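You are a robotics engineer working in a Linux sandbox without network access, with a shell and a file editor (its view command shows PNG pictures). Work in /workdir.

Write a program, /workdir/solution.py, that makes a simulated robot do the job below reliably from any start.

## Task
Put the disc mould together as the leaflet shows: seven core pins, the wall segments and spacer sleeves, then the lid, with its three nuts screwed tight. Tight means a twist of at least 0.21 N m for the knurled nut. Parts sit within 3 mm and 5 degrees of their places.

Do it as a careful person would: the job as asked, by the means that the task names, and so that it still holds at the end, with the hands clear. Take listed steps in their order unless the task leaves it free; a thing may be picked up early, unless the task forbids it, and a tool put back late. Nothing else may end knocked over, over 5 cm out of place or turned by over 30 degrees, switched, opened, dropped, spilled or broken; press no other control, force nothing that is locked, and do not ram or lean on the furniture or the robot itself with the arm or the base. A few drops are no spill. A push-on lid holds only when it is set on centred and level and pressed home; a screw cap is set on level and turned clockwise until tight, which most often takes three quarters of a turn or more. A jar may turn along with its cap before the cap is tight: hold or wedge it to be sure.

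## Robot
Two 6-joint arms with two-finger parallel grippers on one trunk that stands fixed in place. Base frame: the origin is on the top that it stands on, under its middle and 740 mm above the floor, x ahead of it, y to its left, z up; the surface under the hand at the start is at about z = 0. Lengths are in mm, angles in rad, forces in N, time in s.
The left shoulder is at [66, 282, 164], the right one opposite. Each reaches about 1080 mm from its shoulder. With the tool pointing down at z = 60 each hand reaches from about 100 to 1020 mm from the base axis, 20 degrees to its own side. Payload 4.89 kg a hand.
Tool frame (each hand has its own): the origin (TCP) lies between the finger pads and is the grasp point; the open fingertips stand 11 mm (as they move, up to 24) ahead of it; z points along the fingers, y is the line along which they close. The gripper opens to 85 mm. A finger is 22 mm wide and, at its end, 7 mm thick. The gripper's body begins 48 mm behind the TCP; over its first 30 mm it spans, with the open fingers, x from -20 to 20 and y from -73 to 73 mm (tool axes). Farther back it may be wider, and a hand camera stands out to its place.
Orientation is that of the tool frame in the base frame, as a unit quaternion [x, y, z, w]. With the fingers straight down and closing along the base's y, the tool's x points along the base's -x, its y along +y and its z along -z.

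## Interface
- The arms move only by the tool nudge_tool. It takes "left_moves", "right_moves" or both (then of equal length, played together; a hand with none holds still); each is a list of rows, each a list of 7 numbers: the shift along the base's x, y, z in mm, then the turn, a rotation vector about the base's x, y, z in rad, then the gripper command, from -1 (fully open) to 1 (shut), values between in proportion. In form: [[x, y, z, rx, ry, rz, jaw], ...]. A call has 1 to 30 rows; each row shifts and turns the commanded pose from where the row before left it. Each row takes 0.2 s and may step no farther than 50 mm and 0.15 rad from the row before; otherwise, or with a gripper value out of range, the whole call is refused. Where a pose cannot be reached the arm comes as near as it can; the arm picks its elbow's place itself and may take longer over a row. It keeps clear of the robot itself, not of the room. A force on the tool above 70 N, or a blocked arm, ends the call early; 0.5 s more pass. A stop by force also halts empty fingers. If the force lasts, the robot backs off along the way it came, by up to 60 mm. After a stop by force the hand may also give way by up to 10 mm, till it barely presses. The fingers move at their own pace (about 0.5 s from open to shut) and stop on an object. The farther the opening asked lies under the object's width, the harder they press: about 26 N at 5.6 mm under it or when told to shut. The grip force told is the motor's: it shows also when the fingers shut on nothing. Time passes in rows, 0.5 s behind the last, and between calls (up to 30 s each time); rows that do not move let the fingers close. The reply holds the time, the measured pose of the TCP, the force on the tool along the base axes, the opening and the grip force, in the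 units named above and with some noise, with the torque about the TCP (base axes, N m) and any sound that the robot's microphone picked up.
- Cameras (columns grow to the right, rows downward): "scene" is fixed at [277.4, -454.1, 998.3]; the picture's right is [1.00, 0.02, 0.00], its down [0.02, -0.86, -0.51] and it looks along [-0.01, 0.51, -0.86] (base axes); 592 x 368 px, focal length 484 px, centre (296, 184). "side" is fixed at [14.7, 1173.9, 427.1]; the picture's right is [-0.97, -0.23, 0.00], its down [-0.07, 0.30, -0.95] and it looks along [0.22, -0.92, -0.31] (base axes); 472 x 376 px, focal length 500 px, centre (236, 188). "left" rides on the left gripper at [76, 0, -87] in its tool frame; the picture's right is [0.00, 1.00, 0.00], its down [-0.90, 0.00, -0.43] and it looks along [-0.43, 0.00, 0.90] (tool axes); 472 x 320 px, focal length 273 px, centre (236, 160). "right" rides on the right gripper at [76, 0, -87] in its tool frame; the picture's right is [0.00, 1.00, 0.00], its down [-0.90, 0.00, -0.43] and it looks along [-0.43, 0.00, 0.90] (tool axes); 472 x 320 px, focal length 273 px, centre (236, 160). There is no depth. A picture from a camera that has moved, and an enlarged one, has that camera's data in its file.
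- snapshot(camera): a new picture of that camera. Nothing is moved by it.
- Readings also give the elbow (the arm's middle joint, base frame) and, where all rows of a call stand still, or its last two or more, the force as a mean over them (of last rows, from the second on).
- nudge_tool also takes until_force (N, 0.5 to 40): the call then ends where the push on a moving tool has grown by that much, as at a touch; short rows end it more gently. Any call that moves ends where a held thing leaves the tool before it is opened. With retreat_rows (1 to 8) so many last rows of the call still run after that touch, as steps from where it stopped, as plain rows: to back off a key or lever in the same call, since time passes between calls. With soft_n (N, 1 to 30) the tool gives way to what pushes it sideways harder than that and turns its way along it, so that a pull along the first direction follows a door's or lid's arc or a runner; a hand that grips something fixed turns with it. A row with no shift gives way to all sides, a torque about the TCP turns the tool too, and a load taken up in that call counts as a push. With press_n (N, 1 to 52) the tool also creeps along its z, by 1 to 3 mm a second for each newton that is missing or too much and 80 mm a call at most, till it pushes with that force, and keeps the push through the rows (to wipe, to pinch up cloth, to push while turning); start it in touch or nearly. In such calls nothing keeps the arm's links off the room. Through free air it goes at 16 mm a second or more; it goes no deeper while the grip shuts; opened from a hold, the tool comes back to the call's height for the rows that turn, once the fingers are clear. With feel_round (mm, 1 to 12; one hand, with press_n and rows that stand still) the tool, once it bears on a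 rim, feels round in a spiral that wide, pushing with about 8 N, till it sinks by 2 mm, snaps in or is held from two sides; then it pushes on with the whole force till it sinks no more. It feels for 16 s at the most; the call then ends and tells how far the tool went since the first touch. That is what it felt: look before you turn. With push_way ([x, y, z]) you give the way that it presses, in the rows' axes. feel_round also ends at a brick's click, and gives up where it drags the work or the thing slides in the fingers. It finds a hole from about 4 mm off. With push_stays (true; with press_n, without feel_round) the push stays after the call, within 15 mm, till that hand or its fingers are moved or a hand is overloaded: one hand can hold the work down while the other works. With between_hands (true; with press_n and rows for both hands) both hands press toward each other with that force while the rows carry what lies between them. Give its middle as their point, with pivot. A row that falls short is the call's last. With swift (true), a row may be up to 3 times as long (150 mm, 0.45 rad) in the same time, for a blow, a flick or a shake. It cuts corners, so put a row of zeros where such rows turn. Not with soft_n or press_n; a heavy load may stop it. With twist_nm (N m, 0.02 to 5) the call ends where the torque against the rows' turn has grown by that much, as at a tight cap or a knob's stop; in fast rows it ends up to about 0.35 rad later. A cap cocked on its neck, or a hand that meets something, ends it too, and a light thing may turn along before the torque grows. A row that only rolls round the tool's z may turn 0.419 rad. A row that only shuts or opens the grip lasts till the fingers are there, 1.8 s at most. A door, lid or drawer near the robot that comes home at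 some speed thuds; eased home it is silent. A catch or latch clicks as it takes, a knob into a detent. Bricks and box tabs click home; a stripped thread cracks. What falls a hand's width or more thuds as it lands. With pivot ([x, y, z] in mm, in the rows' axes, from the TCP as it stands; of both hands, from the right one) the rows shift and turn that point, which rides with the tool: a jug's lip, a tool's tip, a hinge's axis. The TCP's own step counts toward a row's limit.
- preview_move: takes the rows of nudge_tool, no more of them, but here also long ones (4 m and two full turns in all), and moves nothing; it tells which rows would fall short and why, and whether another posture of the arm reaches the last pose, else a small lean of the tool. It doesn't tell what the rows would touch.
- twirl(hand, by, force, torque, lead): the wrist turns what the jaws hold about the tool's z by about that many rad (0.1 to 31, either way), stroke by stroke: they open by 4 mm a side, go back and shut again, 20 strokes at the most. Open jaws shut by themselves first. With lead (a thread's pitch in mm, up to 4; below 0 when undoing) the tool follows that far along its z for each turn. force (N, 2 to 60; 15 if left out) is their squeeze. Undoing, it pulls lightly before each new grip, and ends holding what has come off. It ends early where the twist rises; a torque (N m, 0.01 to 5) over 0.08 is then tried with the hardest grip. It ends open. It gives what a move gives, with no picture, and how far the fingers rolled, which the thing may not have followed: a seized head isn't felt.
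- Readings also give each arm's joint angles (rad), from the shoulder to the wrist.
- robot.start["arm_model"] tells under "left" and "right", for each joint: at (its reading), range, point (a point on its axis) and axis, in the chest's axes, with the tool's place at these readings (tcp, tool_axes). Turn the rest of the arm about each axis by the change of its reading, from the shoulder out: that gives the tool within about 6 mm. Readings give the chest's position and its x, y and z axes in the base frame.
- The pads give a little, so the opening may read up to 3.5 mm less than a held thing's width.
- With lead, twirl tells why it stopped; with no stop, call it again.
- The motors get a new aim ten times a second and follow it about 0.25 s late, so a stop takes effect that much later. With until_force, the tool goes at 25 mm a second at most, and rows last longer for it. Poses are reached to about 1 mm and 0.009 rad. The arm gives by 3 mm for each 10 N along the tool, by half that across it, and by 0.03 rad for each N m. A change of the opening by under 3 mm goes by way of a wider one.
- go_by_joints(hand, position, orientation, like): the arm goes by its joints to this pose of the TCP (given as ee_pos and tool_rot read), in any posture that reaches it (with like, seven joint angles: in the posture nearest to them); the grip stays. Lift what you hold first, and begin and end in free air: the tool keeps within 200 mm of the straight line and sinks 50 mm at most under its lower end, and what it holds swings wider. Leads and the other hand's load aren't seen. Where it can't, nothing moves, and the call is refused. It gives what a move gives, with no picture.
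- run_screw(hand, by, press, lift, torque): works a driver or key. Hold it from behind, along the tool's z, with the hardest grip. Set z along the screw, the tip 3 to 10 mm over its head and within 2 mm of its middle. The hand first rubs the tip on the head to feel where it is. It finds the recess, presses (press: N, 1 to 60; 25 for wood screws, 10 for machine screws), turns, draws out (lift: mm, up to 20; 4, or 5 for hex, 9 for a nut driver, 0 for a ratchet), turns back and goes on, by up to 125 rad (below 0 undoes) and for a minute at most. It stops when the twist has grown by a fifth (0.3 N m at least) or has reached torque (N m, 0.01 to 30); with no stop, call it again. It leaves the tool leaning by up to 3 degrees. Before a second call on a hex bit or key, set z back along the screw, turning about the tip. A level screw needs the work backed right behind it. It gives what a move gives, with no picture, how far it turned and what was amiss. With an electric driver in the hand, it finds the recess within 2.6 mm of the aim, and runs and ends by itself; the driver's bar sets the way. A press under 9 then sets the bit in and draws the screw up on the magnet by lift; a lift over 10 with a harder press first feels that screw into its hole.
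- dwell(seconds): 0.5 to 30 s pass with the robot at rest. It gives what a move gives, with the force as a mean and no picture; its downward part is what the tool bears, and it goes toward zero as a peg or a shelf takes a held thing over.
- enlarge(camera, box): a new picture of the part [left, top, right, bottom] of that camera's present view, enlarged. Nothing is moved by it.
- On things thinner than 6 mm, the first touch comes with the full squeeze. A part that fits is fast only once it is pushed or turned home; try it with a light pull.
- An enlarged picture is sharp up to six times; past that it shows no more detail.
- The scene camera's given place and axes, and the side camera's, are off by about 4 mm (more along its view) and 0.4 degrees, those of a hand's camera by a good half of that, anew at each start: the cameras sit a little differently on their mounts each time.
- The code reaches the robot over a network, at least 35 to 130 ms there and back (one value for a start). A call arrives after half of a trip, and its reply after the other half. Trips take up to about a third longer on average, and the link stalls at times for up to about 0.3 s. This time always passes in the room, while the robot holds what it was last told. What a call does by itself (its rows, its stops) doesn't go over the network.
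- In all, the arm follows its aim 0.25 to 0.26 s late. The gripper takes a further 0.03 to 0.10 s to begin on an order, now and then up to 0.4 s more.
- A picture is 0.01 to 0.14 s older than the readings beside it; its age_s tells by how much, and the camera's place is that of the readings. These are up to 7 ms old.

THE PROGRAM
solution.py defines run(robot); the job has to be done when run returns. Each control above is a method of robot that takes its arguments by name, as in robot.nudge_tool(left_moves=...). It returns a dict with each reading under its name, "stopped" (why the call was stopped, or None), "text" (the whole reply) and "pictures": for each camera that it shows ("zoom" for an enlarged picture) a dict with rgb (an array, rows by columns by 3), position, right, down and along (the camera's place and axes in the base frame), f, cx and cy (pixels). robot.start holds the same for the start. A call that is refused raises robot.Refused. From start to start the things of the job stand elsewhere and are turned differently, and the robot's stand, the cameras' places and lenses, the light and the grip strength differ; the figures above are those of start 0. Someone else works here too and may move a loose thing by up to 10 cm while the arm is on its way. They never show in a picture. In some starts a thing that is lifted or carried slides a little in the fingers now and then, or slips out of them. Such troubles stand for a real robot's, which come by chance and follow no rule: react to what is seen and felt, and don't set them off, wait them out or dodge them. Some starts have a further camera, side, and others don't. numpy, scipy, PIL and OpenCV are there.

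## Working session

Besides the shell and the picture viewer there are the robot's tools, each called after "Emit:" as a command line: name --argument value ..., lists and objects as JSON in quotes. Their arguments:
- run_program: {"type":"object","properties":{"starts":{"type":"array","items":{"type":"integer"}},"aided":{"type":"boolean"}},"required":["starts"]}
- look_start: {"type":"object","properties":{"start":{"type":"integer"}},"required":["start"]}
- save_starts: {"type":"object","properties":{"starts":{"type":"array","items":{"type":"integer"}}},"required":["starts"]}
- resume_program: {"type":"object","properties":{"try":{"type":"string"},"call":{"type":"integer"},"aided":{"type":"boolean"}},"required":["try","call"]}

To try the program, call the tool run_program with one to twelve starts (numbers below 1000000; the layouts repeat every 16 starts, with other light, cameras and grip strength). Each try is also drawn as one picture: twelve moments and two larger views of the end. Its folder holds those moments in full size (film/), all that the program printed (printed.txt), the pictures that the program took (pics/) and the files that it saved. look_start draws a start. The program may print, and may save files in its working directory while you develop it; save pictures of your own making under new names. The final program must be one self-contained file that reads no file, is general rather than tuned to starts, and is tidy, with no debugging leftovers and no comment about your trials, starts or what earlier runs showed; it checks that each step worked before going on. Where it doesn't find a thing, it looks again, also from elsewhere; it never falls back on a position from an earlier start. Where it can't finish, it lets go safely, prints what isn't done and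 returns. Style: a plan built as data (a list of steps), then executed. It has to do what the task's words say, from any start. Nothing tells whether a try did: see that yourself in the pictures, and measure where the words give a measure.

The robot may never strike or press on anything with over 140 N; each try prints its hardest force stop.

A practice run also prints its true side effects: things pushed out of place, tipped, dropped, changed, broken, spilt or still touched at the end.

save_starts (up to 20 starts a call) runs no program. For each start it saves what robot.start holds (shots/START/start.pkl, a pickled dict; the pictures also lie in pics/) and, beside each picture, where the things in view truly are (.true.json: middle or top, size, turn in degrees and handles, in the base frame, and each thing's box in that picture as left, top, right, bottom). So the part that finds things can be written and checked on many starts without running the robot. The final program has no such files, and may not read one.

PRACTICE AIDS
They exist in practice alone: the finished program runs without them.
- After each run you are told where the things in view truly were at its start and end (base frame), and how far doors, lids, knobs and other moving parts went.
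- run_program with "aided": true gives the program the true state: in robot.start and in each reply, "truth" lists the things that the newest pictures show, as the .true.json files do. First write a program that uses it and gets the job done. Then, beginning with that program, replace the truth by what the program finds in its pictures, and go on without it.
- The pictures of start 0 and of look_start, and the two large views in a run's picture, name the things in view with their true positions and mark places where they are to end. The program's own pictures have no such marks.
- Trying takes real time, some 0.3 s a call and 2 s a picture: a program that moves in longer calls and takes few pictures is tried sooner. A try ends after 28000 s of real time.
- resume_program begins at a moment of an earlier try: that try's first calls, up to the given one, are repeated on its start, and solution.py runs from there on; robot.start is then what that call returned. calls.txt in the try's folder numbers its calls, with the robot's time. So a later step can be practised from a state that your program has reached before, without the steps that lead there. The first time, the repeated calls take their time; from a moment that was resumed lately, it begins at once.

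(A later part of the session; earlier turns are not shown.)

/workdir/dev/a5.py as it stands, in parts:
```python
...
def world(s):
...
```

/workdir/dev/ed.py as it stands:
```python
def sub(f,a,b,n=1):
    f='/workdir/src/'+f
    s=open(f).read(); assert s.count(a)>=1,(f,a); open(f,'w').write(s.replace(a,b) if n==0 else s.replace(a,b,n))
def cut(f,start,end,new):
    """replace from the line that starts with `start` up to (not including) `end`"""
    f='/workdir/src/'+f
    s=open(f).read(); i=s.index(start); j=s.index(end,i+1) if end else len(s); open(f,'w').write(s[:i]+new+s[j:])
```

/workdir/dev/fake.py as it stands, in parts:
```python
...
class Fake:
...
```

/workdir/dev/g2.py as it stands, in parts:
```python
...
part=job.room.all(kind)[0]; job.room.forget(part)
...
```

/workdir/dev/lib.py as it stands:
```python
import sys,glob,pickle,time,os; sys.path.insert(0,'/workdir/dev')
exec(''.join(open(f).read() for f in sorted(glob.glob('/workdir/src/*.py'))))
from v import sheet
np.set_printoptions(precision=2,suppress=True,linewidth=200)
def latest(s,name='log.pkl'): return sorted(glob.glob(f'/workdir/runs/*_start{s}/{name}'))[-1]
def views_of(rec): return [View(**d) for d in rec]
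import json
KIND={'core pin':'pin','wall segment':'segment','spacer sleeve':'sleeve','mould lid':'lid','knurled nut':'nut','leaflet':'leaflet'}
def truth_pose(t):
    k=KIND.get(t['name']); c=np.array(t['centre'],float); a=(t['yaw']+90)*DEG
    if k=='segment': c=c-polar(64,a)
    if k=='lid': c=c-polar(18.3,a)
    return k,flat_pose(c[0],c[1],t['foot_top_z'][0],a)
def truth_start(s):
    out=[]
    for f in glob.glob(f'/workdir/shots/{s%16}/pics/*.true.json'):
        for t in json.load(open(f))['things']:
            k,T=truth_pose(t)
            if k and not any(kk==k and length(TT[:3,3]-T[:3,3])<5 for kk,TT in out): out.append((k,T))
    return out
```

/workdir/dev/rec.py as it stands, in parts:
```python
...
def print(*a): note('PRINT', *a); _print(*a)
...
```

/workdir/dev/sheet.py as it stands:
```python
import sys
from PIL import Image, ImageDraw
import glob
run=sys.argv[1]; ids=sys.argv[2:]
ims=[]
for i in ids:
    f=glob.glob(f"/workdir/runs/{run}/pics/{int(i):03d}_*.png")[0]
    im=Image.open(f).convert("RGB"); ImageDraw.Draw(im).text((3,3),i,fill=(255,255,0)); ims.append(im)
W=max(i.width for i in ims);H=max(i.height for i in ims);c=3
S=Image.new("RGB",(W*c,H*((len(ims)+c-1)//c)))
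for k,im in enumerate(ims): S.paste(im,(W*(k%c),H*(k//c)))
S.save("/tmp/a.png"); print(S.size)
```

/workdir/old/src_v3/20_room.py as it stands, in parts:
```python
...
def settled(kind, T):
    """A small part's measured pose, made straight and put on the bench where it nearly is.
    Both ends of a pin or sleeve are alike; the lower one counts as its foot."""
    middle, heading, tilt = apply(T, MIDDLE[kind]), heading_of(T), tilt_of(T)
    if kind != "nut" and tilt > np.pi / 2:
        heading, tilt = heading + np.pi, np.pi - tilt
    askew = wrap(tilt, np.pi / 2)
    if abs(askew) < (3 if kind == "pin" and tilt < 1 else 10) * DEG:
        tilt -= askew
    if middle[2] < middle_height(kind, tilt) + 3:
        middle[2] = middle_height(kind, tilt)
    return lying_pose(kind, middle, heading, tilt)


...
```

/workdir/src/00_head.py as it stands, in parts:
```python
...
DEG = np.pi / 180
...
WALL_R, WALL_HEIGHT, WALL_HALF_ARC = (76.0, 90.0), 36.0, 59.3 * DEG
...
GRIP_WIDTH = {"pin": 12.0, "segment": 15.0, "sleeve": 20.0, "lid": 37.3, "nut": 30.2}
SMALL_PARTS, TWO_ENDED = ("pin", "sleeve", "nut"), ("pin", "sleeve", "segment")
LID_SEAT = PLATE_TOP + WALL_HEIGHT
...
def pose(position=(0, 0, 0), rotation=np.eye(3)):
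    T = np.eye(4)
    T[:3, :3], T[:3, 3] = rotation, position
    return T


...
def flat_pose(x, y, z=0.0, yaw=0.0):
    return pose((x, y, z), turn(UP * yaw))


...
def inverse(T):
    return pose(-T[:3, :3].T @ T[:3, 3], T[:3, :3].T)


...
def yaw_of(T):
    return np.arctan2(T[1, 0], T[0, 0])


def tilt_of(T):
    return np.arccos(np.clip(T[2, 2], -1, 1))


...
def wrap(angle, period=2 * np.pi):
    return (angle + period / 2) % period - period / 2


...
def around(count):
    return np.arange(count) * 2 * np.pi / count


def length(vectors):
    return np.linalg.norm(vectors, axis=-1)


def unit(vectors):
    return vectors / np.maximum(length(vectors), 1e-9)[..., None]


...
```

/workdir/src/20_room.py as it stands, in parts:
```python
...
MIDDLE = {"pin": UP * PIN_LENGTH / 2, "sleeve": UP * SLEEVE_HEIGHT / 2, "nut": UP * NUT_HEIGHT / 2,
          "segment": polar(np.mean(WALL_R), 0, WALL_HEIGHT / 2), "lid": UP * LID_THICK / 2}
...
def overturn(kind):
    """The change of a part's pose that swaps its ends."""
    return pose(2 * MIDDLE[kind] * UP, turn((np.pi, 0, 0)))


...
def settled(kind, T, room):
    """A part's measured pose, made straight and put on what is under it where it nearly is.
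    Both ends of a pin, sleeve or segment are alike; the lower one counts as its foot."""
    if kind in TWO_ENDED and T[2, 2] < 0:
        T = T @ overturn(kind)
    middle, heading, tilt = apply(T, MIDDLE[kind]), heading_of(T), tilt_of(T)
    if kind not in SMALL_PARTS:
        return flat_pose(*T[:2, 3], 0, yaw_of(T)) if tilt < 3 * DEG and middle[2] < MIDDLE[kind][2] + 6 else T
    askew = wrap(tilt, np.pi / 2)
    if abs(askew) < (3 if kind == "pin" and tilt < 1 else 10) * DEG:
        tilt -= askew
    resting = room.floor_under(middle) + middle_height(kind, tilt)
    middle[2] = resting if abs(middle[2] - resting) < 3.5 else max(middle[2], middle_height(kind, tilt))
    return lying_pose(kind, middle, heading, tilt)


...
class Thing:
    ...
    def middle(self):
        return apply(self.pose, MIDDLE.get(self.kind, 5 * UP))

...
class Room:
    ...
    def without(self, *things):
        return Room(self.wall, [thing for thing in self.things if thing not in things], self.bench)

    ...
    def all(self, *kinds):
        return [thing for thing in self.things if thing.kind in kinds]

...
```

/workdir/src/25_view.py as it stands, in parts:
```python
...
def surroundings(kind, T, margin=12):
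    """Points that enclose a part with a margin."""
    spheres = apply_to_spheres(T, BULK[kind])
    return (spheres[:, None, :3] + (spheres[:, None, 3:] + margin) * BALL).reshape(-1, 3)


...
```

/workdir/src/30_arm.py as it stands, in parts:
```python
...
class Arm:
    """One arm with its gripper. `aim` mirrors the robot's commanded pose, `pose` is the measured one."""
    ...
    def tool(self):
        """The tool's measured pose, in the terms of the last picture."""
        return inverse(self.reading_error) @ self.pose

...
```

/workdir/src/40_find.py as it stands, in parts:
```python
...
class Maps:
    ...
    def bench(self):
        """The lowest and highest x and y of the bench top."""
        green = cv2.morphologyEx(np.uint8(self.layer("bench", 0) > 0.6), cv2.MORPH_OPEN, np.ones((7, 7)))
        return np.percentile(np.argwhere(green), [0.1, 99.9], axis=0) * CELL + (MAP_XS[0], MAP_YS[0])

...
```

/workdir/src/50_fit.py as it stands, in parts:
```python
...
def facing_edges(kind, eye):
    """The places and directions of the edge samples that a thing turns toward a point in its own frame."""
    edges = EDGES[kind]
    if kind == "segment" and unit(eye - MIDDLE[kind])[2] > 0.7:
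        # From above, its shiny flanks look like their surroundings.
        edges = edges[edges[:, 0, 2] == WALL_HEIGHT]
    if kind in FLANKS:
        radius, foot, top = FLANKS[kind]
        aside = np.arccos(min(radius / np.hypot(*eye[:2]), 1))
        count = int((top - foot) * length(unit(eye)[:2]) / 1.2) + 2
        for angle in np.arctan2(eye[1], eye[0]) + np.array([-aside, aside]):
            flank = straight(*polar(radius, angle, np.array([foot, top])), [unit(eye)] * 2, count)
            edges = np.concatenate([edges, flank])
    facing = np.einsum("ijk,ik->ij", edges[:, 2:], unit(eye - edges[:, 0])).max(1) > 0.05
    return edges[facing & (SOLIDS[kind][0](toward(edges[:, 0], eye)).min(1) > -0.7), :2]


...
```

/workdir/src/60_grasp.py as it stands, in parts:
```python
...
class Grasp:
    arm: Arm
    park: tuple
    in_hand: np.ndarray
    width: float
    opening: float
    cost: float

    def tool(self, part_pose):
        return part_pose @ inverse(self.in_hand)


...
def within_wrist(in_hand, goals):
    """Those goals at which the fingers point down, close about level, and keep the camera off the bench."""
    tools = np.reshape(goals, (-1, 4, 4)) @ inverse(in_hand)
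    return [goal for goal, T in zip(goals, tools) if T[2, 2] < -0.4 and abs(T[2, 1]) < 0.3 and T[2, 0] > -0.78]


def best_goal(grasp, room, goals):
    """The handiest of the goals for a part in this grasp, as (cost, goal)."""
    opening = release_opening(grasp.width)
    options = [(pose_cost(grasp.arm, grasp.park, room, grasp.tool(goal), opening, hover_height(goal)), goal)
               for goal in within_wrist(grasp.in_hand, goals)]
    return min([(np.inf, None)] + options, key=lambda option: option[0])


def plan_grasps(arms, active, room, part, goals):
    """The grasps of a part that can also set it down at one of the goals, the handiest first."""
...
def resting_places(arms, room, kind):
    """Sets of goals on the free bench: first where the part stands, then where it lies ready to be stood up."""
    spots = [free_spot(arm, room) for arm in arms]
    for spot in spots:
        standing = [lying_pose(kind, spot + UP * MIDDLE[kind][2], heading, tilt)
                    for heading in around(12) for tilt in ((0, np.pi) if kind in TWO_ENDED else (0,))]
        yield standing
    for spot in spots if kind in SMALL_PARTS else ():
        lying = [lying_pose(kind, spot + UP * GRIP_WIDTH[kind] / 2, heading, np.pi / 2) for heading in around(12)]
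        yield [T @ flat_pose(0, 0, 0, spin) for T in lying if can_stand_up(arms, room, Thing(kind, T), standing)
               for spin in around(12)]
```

View /tmp/sleeve.png

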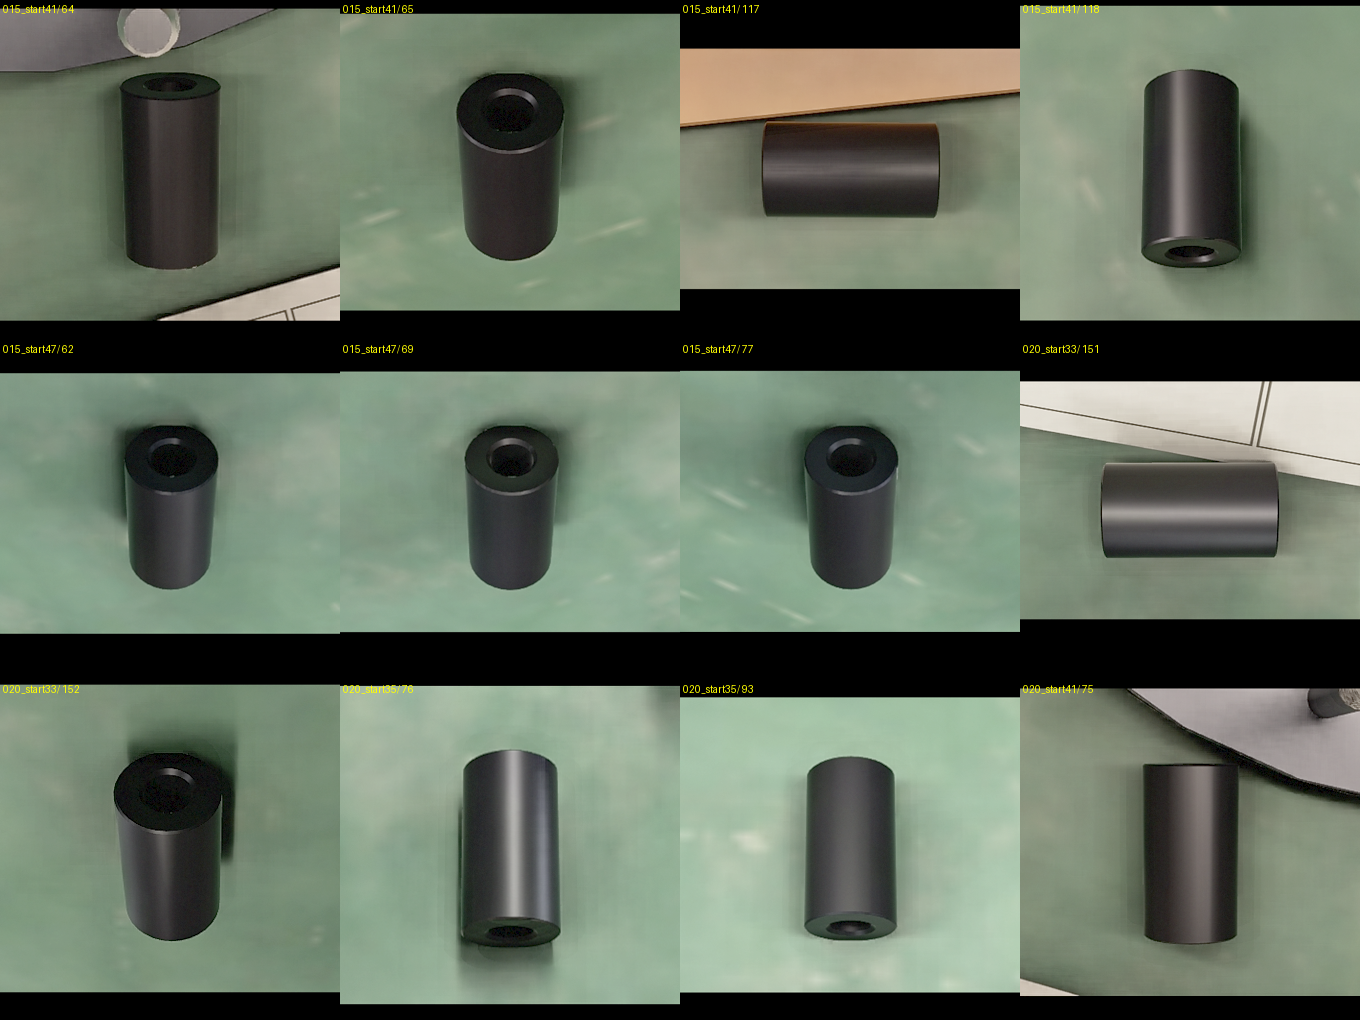

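View /tmp/pin.png

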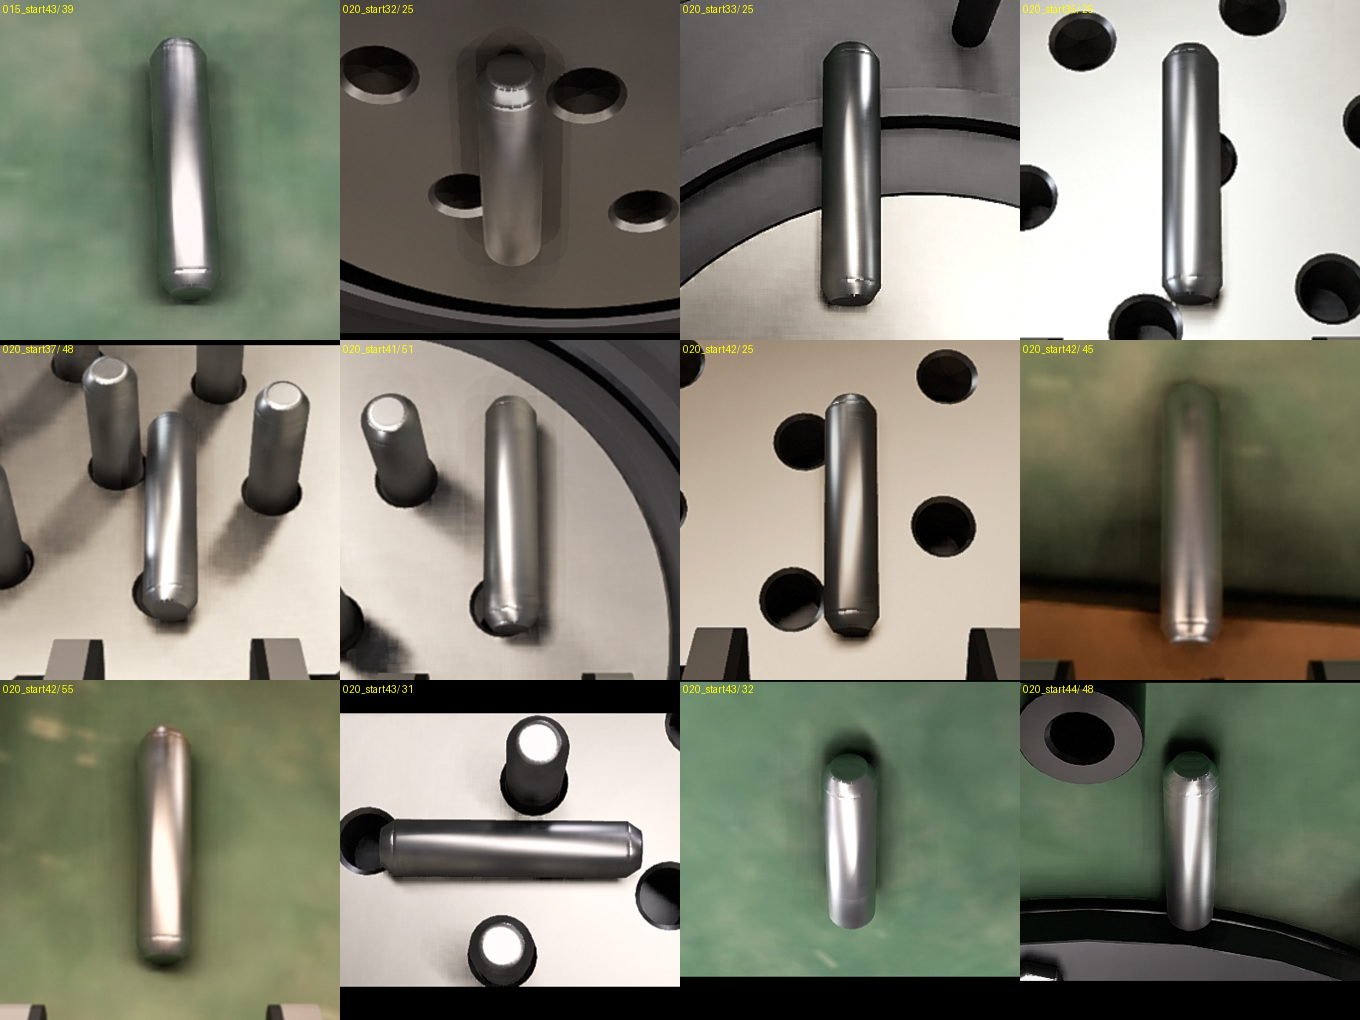

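```bash
cd /workdir/dev; cat > i2.py <<'E'
import glob,json,numpy as np
from PIL import Image, ImageDraw
rows=[]
for s in (51,52,53,59):
    fs=sorted(glob.glob(f'/workdir/runs/021_start{s}/pics/*.png'),key=lambda f:int(f.split('/')[-1][:-4].split('_')[0]))
    print(s,[f.split('/')[-1][:-4].replace('_zoom','') for f in fs[50:84]])
E
python i2.py; grep -h -B6 -A6 "not between" ../runs/015_start*/log.txt | cut -c1-200 | head -80
```

```text
51 ['298', '305', '316', '324', '327', '337', '345', '348', '358', '366', '375', '388', '393', '396', '405_right', '408_right', '411_right', '416', '420', '423', '432', '442', '450', '458', '469', '476', '479', '489', '496', '499_right', '512', '515', '526', '533']
52 ['292', '296', '306', '314', '317', '327', '335', '338', '348', '356', '359', '371', '375', '378', '382', '392', '399', '406', '416', '423', '427', '437', '444', '447_left', '460', '467', '477', '485', '488_right', '500', '504', '515', '522', '525_right']
53 ['298', '303', '313', '321', '324', '336', '340', '343', '348_left', '351_left', '354_left', '358', '362', '365', '369', '379', '386', '389', '400', '407', '414', '424', '431', '434', '445', '452', '455', '465', '474', '477_right', '489', '493', '503', '510']
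59 ['304', '307', '318', '325', '328', '341', '344', '347', '351', '361', '368', '372', '382', '389', '392', '403', '410', '413', '424', '431', '434', '445', '452', '455_right', '468', '471', '481', '488', '491_right', '503', '506', '517', '524', '527_right']
 465.0  244 == fit segment 2
 478.3  248 fit #44 fit_resting segment [ -65.66 -216.14    0.  ] change [0.23 0.05 0.   0.   0.   0.15] support 0.93 truth [-10.0, -184.0, 18.0] t0
 481.9  251 creep right free at [  -4.97 -158.15   61.89] pose-aim [ 0.9   0.04 -0.47] F [ 0.  -0.3  0.1]
 483.3  252 creep right free at [  -7.78 -155.82   42.3 ] pose-aim [-0.85  2.42 -0.15] F [ 0.2 -0.1  0. ]
 484.2  253 grip 0 0.0
 485.2  254 grip 33 32.9
 487.0  255 PRINT fit segment 2: a segment was not between the fingers
 507.0  267 identify 3 missing [] [('mo', 331, -50, 5), ('le', 525, -24, 5), ('ra', 204, -351, 5), ('li', 399, 171, 3), ('se', 569, -370, 18), ('nu', 180, 162, 8), ('nu', 72, 141, 8), ('nu', 111, -63,
 547.4  278 fit #48 fit_resting segment [ -79.49 -275.83    0.  ] change [-0.81 -0.89  0.    0.    0.   -0.87] support 0.82 truth [-25.0, -241.0, 18.0] t0
 550.9  281 creep left free at [  -1.13 -250.49   62.53] pose-aim [-0.32 -2.12  0.18] F [ 0.6 -0.3  0.2]
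 552.4  282 creep left free at [  -0.05 -249.62   41.73] pose-aim [ 0.26 -1.64 -0.07] F [-0.2  0.2  0.5]
 553.4  283 grip 0 16.0
 555.0  285 picked segment left lean 0.49 cost 2.08 w 15.0
--
 902.2  396 == put nut 2 on
 931.2  404 fit #67 fit_resting nut [218.29 244.4    0.  ] change [-0.71 -1.6   0.    0.    0.    0.  ] support 0.85 truth [195.0, 39.0, 8.0] t0
 934.9  407 creep right free at [218.53 244.73  47.74] pose-aim [-0.27 -0.36  0.3 ] F [ 0.4 -0.1  0.7]
 936.5  408 creep right free at [218.72 244.54  27.34] pose-aim [ 0.05 -0.35  0.37] F [ 0.8 -0.6 -0.2]
 937.8  409 grip 0 0.1
 939.0  410 grip 48 48.7
 940.8  411 PRINT put nut 2 on: a nut was not between the fingers
 958.0  422 LEADS #70 nut 3 near [218.29 244.4    8.  ] [[294.0, 282.0, 21.0], [-27.0, 384.0, 75.0], [-54.0, 390.0, 30.0]]
 980.4  432 FREE #73 nut 3 at [294. 282.  21.] support 0.84 [292.37 286.41   8.  ] tilt 0.0 truth [195.0, 39.0, 8.0] t0
1010.3  435 fit #74 fit_resting nut [292.02 286.21  -0.  ] change [-0.36 -0.2   0.    0.    0.    0.  ] support 0.84 truth [195.0, 39.0, 8.0] t0
1013.9  438 creep right free at [292.51 286.89  46.33] pose-aim [-0.32 -0.12  0.38] F [-0.6 -0.1 -0.2]
1015.3  439 creep right free at [292.31 286.81  27.53] pose-aim [-0.14  0.25  0.66] F [-0.5 -0.5 -1.3]
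1016.9  440 grip 0 29.6
--
 412.1  220 let go pin [413.16 -19.48  31.74] tilt 0.0 lean 0.41
 412.1  221 fit #40 height_over pin [413.   -19.16   4.88] change [-0.15  0.54  0.88  0.    0.    0.  ] support 0.83 truth [413.0, -19.0, 31.0] t0
 412.1  221 == fit segment 1
 421.0  224 fit #41 fit_resting segment [ 408.89 -127.26    0.  ] change [ 0.17 -0.79  0.    0.    0.   -0.6 ] support 0.77 truth [373.0, -181.0, 18.0] t0
 424.9  227 creep left free at [ 347.41 -181.98   60.92] pose-aim [-0.03 -0.69 -0.45] F [0.1 1.  0.7]
 425.9  228 creep left touch at [ 347.21 -182.07   59.32] pose-aim [0. 0. 0.] F [-0.9  0.7  1.6]
 427.5  229 PRINT fit segment 1: a segment was not between the fingers
 444.5  240 identify 3 missing [] [('mo', 380, 0, 5), ('le', 546, 66, 5), ('ra', 255, -300, 5), ('li', 312, 381, 3), ('se', 88, -166, 18), ('se', 383, -345, 18), ('nu', 156, 207, 8), ('nu', 186, 21, 8
 455.3  243 fit #45 fit_resting segment [ 423.46 -213.69    0.  ] change [ 0.73 -0.99  0.    0.    0.    0.28] support 0.83 truth [375.0, -256.0, 18.0] t0
 458.9  246 creep left free at [ 348.22 -243.87   61.36] pose-aim [ 2.24  1.76 -0.69] F [-0.3  0.3 -0.1]
 460.3  247 creep left free at [ 345.4  -247.84   41.16] pose-aim [ 0.6   0.5  -1.54] F [-0.2  0.9 -0.5]
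 461.5  248 grip 0 15.6
 463.2  250 picked segment left lean 0.15 cost 1.62 w 15.0
--
 459.0  241 == fit segment 2
 478.1  247 fit #44 fit_resting segment [ 332.6  -527.87    0.  ] change [ 1.26 -0.64  0.    0.    0.   -1.26] support 0.97 truth [361.0, -470.0, 18.0] t0
 481.9  250 creep right free at [ 348.69 -447.7    62.24] pose-aim [-0.63 -0.66  0.88] F [-0.5 -0.1  0.5]
 483.5  251 creep right free at [ 349.44 -446.66   41.43] pose-aim [ 0.1  -0.92  0.33] F [ 0.4 -0.7  1.3]
 484.7  252 grip 0 0.2
 485.7  253 grip 33 33.0
 487.6  254 PRINT fit segment 2: a segment was not between the fingers
 508.6  266 identify 3 missing [] [('mo', 380, 0, 5), ('le', 573, -48, 5), ('ra', 255, -300, 5), ('li', 387, 312, 3), ('se', 541, -494, 18), ('nu', 114, 111, 8), ('nu', 69, 198, 8), ('nu', 99, 273, 8)
 516.1  269 fit #48 fit_resting segment [ 314.69 -591.32    0.  ] change [ 0.63 -0.74  0.    0.    0.   -0.71] support 0.95 truth [342.0, -533.0, 18.0] t0
 519.9  272 creep right free at [ 366.39 -526.22   61.95] pose-aim [-0.73 -0.21 -0.21] F [ 1.  -0.4  0.1]
 521.4  273 creep right free at [ 366.16 -527.05   42.35] pose-aim [-1.07 -0.78  0.17] F [0.3 0.5 0.1]
 522.4  274 grip 0 15.7
 524.1  276 picked segment right lean -0.33 cost 1.22 w 15.0
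```

```bash
cd /workdir; python dev/sheet.py 021_start53 324 336 340 343 358 362 365 369 379 && cp /tmp/a.png /tmp/b.png; python dev/sheet.py 021_start59 328 341 344 347 351 361
```

```text
(1416, 960)
(1416, 640)
```

View /tmp/b.png

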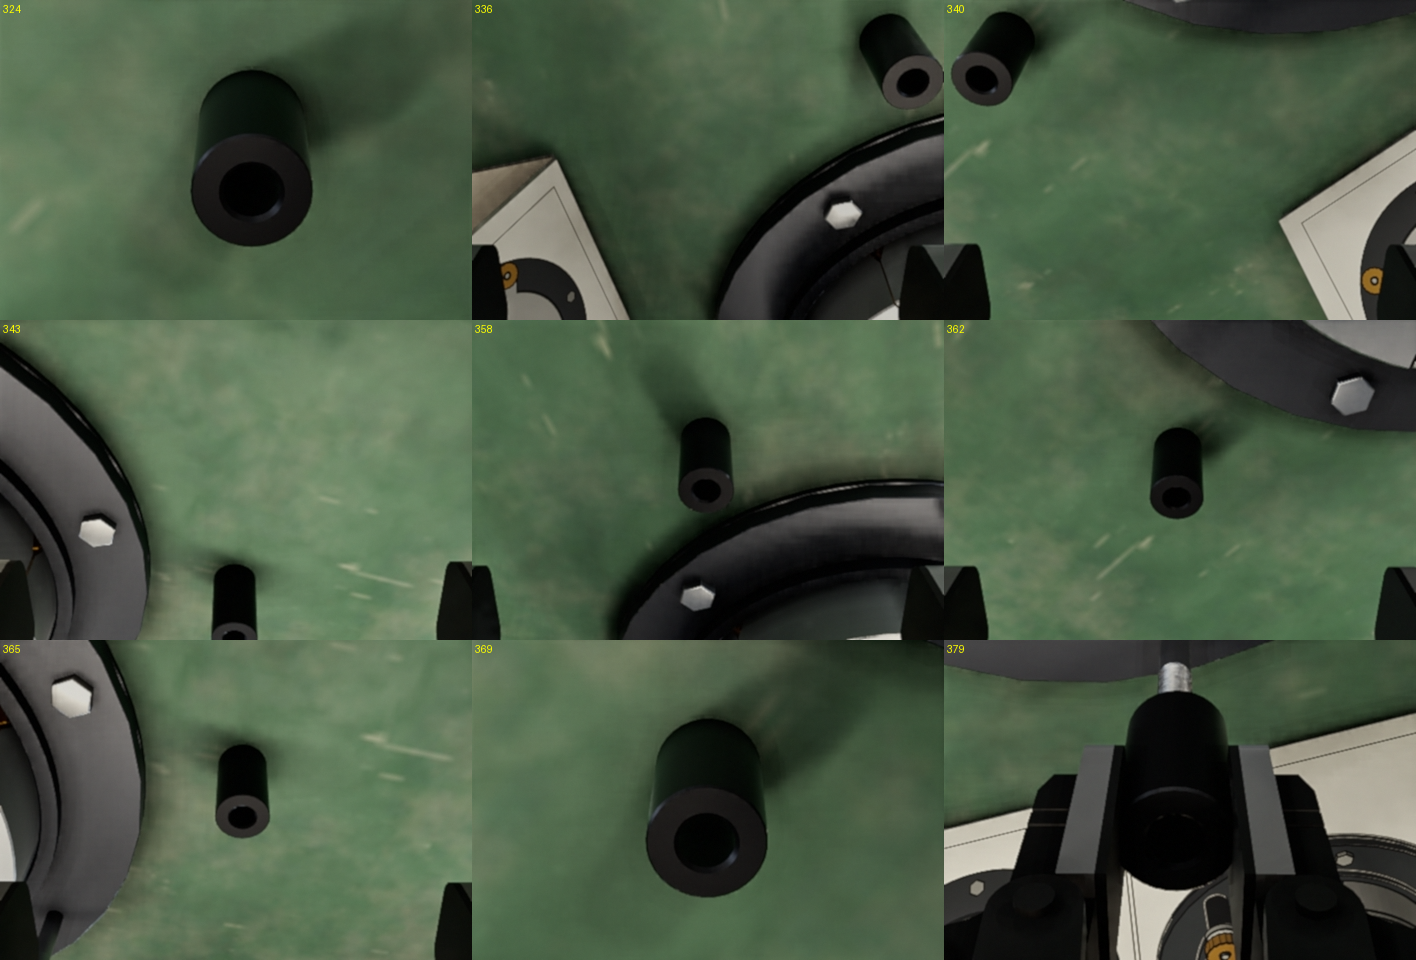

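View /tmp/a.png

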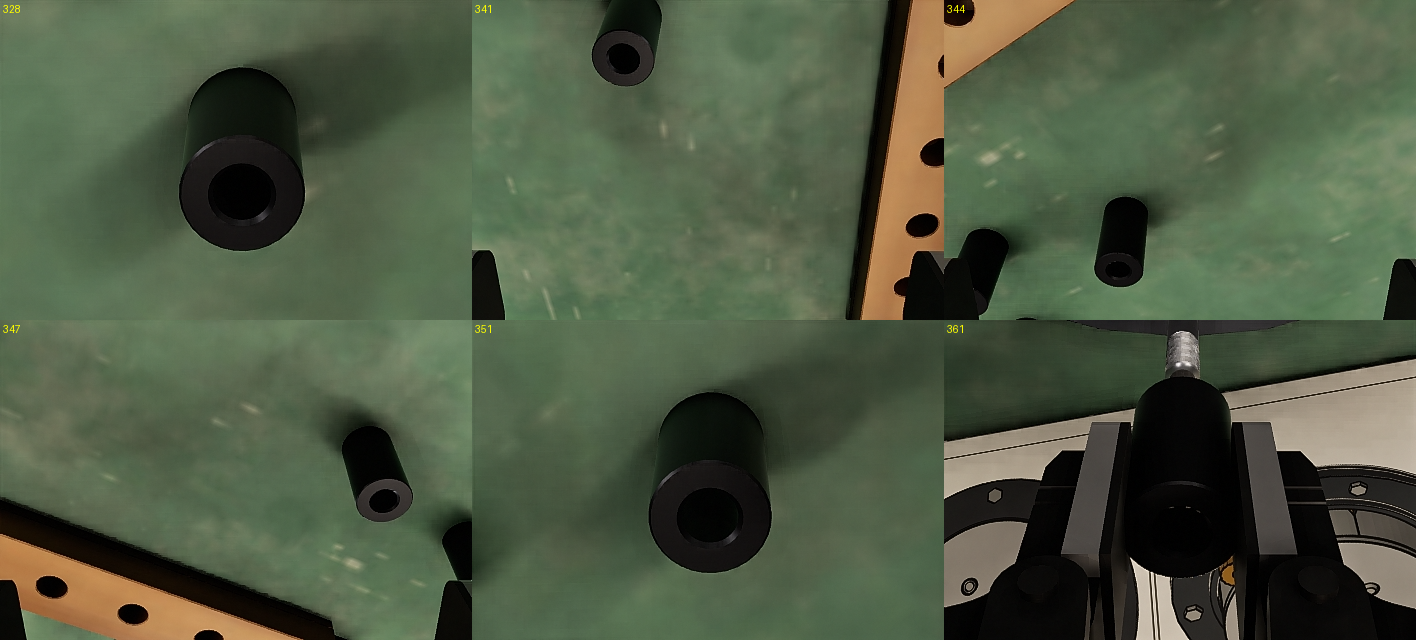

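```bash
cd /workdir/dev; cat ed.py; python - <<'E'
from ed import *
sub('00_head','SMALL_PARTS, TWO_ENDED = ("pin", "sleeve", "nut"), ("pin", "sleeve", "segment")','SMALL_PARTS, TWO_ENDED = ("pin", "sleeve", "nut"), ("pin", "sleeve")') if False else None
E
grep -n "TWO_ENDED\|within_wrist\|Grasp(" ../src/*.py
```

```text
def sub(f,a,b,n=1):
    f='/workdir/src/'+f
    s=open(f).read(); assert s.count(a)>=1,(f,a); open(f,'w').write(s.replace(a,b) if n==0 else s.replace(a,b,n))
def cut(f,start,end,new):
    """replace from the line that starts with `start` up to (not including) `end`"""
    f='/workdir/src/'+f
    s=open(f).read(); i=s.index(start); j=s.index(end,i+1) if end else len(s); open(f,'w').write(s[:i]+new+s[j:])
../src/00_head.py:41:SMALL_PARTS, TWO_ENDED = ("pin", "sleeve", "nut"), ("pin", "sleeve", "segment")
../src/20_room.py:93:    if kind in TWO_ENDED and T[2, 2] < 0:
../src/60_grasp.py:120:def within_wrist(in_hand, goals):
../src/60_grasp.py:130:               for goal in within_wrist(grasp.in_hand, goals)]
../src/60_grasp.py:147:                if setting == np.inf and stands_straight(part) or not within_wrist(in_hand, goals):
../src/60_grasp.py:152:                grasp = Grasp(arm, park, in_hand, hold.width, opening,
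../src/60_grasp.py:173:               for T, opening in tools if within_wrist(inverse(T) @ part.pose, standing) for arm in arms)
../src/60_grasp.py:181:                    for heading in around(12) for tilt in ((0, np.pi) if kind in TWO_ENDED else (0,))]
```

```bash
cd /workdir/dev; python - <<'E'
from ed import *
sub('00_head.py','("pin", "sleeve", "nut"), ("pin", "sleeve", "segment")','("pin", "sleeve", "nut"), ("pin", "sleeve")')
sub('20_room.py','Both ends of a pin, sleeve or segment are alike','Both ends of a pin or sleeve are alike')
sub('20_room.py','''        return flat_pose(*T[:2, 3], 0, yaw_of(T)) if tilt < 3 * DEG and middle[2] < MIDDLE[kind][2] + 6 else T
''','''        flat = flat_pose(*T[:2, 3], 0, yaw_of(T)) @ (overturn(kind) if T[2, 2] < 0 else np.eye(4))
        return flat if abs(wrap(tilt, np.pi)) < 3 * DEG and middle[2] < MIDDLE[kind][2] + 6 else T
''')
cut('60_grasp.py','def within_wrist','def best_goal','''def within_wrist(kind, in_hand, goals):
    """Those goals at which the fingers point down, do not close too steeply, and keep the camera off the bench."""
    tools, steepest = np.reshape(goals, (-1, 4, 4)) @ inverse(in_hand), 0.75 if kind == "segment" else 0.3
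    return [goal for goal, T in zip(goals, tools) if T[2, 2] < -0.4 and abs(T[2, 1]) < steepest and T[2, 0] > -0.78]


''')
sub('60_grasp.py','within_wrist(grasp.in_hand, goals)','within_wrist(grasp.kind, grasp.in_hand, goals)')
sub('60_grasp.py','within_wrist(in_hand, goals):\n                    continue','within_wrist(part.kind, in_hand, goals):\n                    continue')
sub('60_grasp.py','Grasp(arm, park, in_hand,','Grasp(arm, park, part.kind, in_hand,')
sub('60_grasp.py','    park: tuple\n','    park: tuple\n    kind: str\n')
sub('60_grasp.py','within_wrist(inverse(T) @ part.pose, standing)','within_wrist(part.kind, inverse(T) @ part.pose, standing)')
sub('60_grasp.py','for spot in spots if kind in SMALL_PARTS else ():','for spot in spots if kind != "lid" else ():')
sub('60_grasp.py','for spin in around(12)]','for spin in around(12 if kind in SMALL_PARTS else 1)]')
sub('50_fit.py','''    if kind == "segment" and unit(eye - MIDDLE[kind])[2] > 0.7:
        # From above, its shiny flanks look like their surroundings.
        edges = edges[edges[:, 0, 2] == WALL_HEIGHT]
''','''    if kind == "segment" and abs(unit(eye - MIDDLE[kind])[2]) > 0.7:
        # From above, its shiny flanks look like their surroundings.
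        edges = edges[edges[:, 0, 2] == WALL_HEIGHT * (eye[2] > 0)]
''')
E
cat fake.py; cat g1.py; cat g2.py
```

```text
# kinematic stand-in for the robot, to check planning code offline
from lib import *
class Fake:
    class Refused(Exception): pass
    def __init__(s,n):
        s.start=pickle.load(open(f'/workdir/shots/{n}/start.pkl','rb')); s.r=dict(s.start); s.t=0
        s.T={h:pose(s.r[h+'_ee_pos'],Rotation.from_quat(s.r[h+'_tool_rot']).as_matrix()) for h in('left','right')}
    def nudge_tool(s,**k):
        for h in s.T:
            rows=k.get(h+'_moves')
            if rows is None: continue
            assert 1<=len(rows)<=30
            for r in rows:
                assert length(np.array(r[:3]))<=50 and length(np.array(r[3:6]))<=.15,r
                s.T[h]=pose(s.T[h][:3,3]+r[:3],turn(r[3:6])@s.T[h][:3,:3])
            s.t+=.5+.2*len(rows); s.r[h+'_ee_pos']=s.T[h][:3,3]; s.r[h+'_tool_rot']=Rotation.from_matrix(s.T[h][:3,:3]).as_quat()
        return dict(s.r,stopped=None,time=s.t)
    def snapshot(s,camera): return s.start
    def preview_move(s,**k): return {'text':'every row is in reach'}
if __name__=='__main__':
    exec(open(sys.argv[1]).read()); note=lambda *a:None
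    for n in range(16):
        f=Fake(n); t=time.time()
        try: run(f)
        except Trouble as e: print(e)
        print(n,round(f.t),round(time.time()-t,1),end=' | ')
# offline: can parts that fell on the mould be taken?
import os; os.chdir('/workdir')
from a5 import *
rng=np.random.default_rng(int(sys.argv[1])); N=int(sys.argv[2])
def scene(s,kind):
    room=world(s); f=Fake(s); L,R=Arm(f,'left',room),Arm(f,'right',room); L.other,R.other=R,L; M=room.all('mould')[0].pose
    order=['pin','segment','sleeve','lid','nut']; slot=rng.integers(STOCK[kind])
    for k in order[:order.index(kind)+1]:
        for i,p in enumerate(room.all(k)):
            if k!=kind or i<slot: p.pose=M@SEATS[k][i]; p.placed=True
    return room,L,R,M,room.all(kind)[slot],slot
def fallen_pose(room,M,part):
    kind=part.kind; others=room.without(part); mould=room.all('mould')[0]
    while True:
        c=apply(M,polar(160*np.sqrt(rng.random()),rng.uniform(0,6.28))); h=rng.uniform(0,6.28)
        tilt={'pin':[0,90,90,90],'sleeve':[0,0,90],'nut':[0,0,180]}[kind]; tilt=rng.choice(tilt)*DEG
        for floor in rng.permutation([0,14,26.3,56]):
            c[2]=floor+middle_height(kind,tilt); T=lying_pose(kind,c,h,tilt)
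            under=np.r_[c[:2],floor-1]
            if (floor==0 or others.to_things(under[None])[0]<0) and others.gaps(apply_to_spheres(T,BULK[kind])).min()>-.3 and others.to_things(c[None]+UP*np.arange(5,60,3)[:,None]).min()>0: return T,floor
if __name__=='__main__':
  for n in range(N):
    for kind in sys.argv[3].split(','):
        s=rng.choice([0,1,2,3,5,7,9,10,11,12,14,15]); room,L,R,M,part,slot=scene(s,kind); part.pose,floor=fallen_pose(room,M,part); t0=time.time()
        sets=resting_places((L,R),room.without(part),kind) if part.fallen else chain([variants(kind,M@SEATS[kind][slot])],resting_places((L,R),room.without(part),kind))
        for k,goals in enumerate(sets):
            g=next(plan_grasps((L,R),R,room,part,goals),None)
            if g: break
        m=apply(inverse(M),part.middle)
        print(kind,'ok' if g else 'NONE',f't{tilt_of(part.pose)/DEG:.0f} floor{floor:.0f} slot{slot} R{np.hypot(*m[:2]):.0f} a{wrap(np.arctan2(m[1],m[0]),120*DEG)/DEG:.0f} h{wrap(heading_of(part.pose)-np.arctan2(m[1],m[0])-yaw_of(M),np.pi)/DEG:.0f} gap{room.without(part,*room.all("mould")).gaps(apply_to_spheres(part.pose,BULK[kind])).min():.1f} set{k} {time.time()-t0:.0f}s',flush=True)
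import os; os.chdir('/workdir')
from a5 import *
kind=sys.argv[1]
f=Fake(0)
def pic(arm):
    T=f.T[arm]@CAMERA_MOUNT; p=dict(f.start['pictures'][arm]); p.update(position=T[:3,3],right=T[:3,0],down=T[:3,1],along=T[:3,2]); return p
f.snapshot=lambda camera:{'pictures':{camera:pic(camera)}}
f.enlarge=lambda camera,box:{'pictures':{'zoom':pic(camera)}}
job=Job(f); w=world(0); job.room.things[:]=w.things; job.room.bench=w.bench; job.room.wall=w.wall
job.mould_poses={a:w.all('mould')[0].pose for a in job.arms}
part=job.room.all(kind)[0]; job.room.forget(part)
_b=Hunt.best
def best(h,p):
    t=time.time(); r=_b(h,p); print(len(h.views),p,round(r[1],2),round(time.time()-t),'s; sim',round(f.t),flush=True); return r
Hunt.best=best
job.search(kind,part.middle)
for k in SEATS:
    p=job.room.all(k)[0]; p.pose=job.seat(job.active,k,0); p.just_found=True; print(k,job.occupant(k,0) is p, k=='lid' or job.occupant(k,1))
```

```bash
cd /workdir/dev; cat > g6.py <<'E'
# offline: turning an upside-down segment over
import os; os.chdir('/workdir')
from a5 import *
for s in map(int,sys.argv[1:]):
    room=world(s); f=Fake(s); L,R=Arm(f,'left',room),Arm(f,'right',room); L.other,R.other=R,L
    for part in room.all('segment')[:2]:
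        part.pose=part.pose@overturn('segment')
        for rnd in range(3):
            t0=time.time(); g=None
            arms=sorted((L,R),key=lambda a:length(a.kinematics.foot-part.middle))
            for k,goals in enumerate(resting_places(arms,room.without(part),'segment')):
                g=next(plan_grasps((L,R),R,room,part,goals),None)
                if g: break
            if not g: print(s,'NONE',part.middle); break
            c,goal=best_goal(g,room.without(part),goals)
            print(s,rnd,'tilt',round(tilt_of(part.pose)/DEG),'set',k,len(goals),g.arm.name,'cost',round(g.cost,1),'z',g.tool(part.pose)[:3,2].round(2),'->',g.tool(goal)[:3,2].round(2),'tcp in part',inverse(g.in_hand)[:3,3].round(),f'{time.time()-t0:.0f}s',flush=True)
            part.pose=goal
            if not part.fallen: break
E
OMP_NUM_THREADS=1 timeout 550 python g6.py 0 1 2 & OMP_NUM_THREADS=1 timeout 550 python g6.py 7 9 11; wait
```

```text
0 0 tilt 180 set 2 11 right cost 2.9 z [-0.02 -0.71 -0.71] -> [ 0.06  0.85 -0.53] tcp in part [49. 68.  3.] 16s
0 1 tilt 90 set 0 12 right cost 3.8 z [ 0.14 -0.92 -0.37] -> [ 0.49  0.1  -0.87] tcp in part [ 51. -66.  34.] 3s
7 0 tilt 180 set 2 8 right cost 3.2 z [ 0.53 -0.47 -0.71] -> [-0.06  0.85 -0.53] tcp in part [ 49. -68.   3.] 20s
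7 1 tilt 90 set 0 12 right cost 4.6 z [ 0.25 -0.72 -0.64] -> [-0.27  0.82 -0.5 ] tcp in part [47. 69. 30.] 2s
7 0 tilt 180 set 2 11 right cost 2.8 z [ 0.55 -0.44 -0.71] -> [-0.38 -0.76 -0.53] tcp in part [ 49. -68.   3.] 17s
7 1 tilt 90 set 0 12 right cost 3.5 z [ 0.38  0.76 -0.53] -> [ 0.53 -0.47 -0.71] tcp in part [49. 68. 33.] 2s
9 0 tilt 180 set 2 7 right cost 2.6 z [ 0.36  0.61 -0.71] -> [-0.06  0.85 -0.53] tcp in part [ 49. -68.   3.] 12s
9 1 tilt 90 set 0 12 right cost 2.8 z [ 0.25 -0.72 -0.64] -> [-0.27  0.82 -0.5 ] tcp in part [47. 69. 30.] 1s
0 NONE [  91.07 -116.37   18.  ]
1 0 tilt 180 set 2 11 right cost 2.7 z [ 0.    0.71 -0.71] -> [-0.38  0.76 -0.53] tcp in part [49. 68.  3.] 13s
1 1 tilt 90 set 0 12 right cost 2.6 z [ 0.72  0.25 -0.64] -> [-0.27  0.82 -0.5 ] tcp in part [47. 69. 30.] 2s
9 0 tilt 180 set 2 9 right cost 2.5 z [-0.5   0.5  -0.71] -> [-0.06  0.85 -0.53] tcp in part [ 49. -68.   3.] 17s
9 1 tilt 90 set 0 12 right cost 4.6 z [ 0.25 -0.72 -0.64] -> [ 0.18  0.85 -0.5 ] tcp in part [47. 69. 30.] 2s
1 0 tilt 180 set 2 12 right cost 2.5 z [-0.7  -0.07 -0.71] -> [ 0.38  0.76 -0.53] tcp in part [ 49. -68.   3.] 16s
1 1 tilt 90 set 0 12 right cost 2.6 z [-0.38 -0.76 -0.53] -> [-0.53  0.47 -0.71] tcp in part [49. 68. 33.] 2s
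2 0 tilt 180 set 2 7 right cost 5.7 z [-0.7  -0.1  -0.71] -> [ 0.38 -0.76 -0.53] tcp in part [49. 68.  3.] 21s
2 1 tilt 90 set 0 12 right cost 2.6 z [-0.38  0.76 -0.53] -> [-0.15  0.69 -0.71] tcp in part [ 49. -68.  33.] 2s
11 NONE [ 425.   -371.33   18.  ]
11 0 tilt 180 set 2 10 right cost 2.7 z [ 0.57  0.65 -0.5 ] -> [ 0.14 -0.75 -0.64] tcp in part [47. 69.  6.] 16s
11 1 tilt 90 set 0 12 right cost 2.6 z [-0.38  0.76 -0.53] -> [-0.15  0.69 -0.71] tcp in part [ 49. -68.  33.] 2s
2 0 tilt 180 set 3 9 right cost 2.6 z [-0.45  0.74 -0.5 ] -> [ 0.72 -0.25 -0.64] tcp in part [47. 69.  6.] 22s
2 1 tilt 90 set 0 12 left cost 3.5 z [-0.38 -0.76 -0.53] -> [-0.15 -0.69 -0.71] tcp in part [49. 68. 33.] 2s
```

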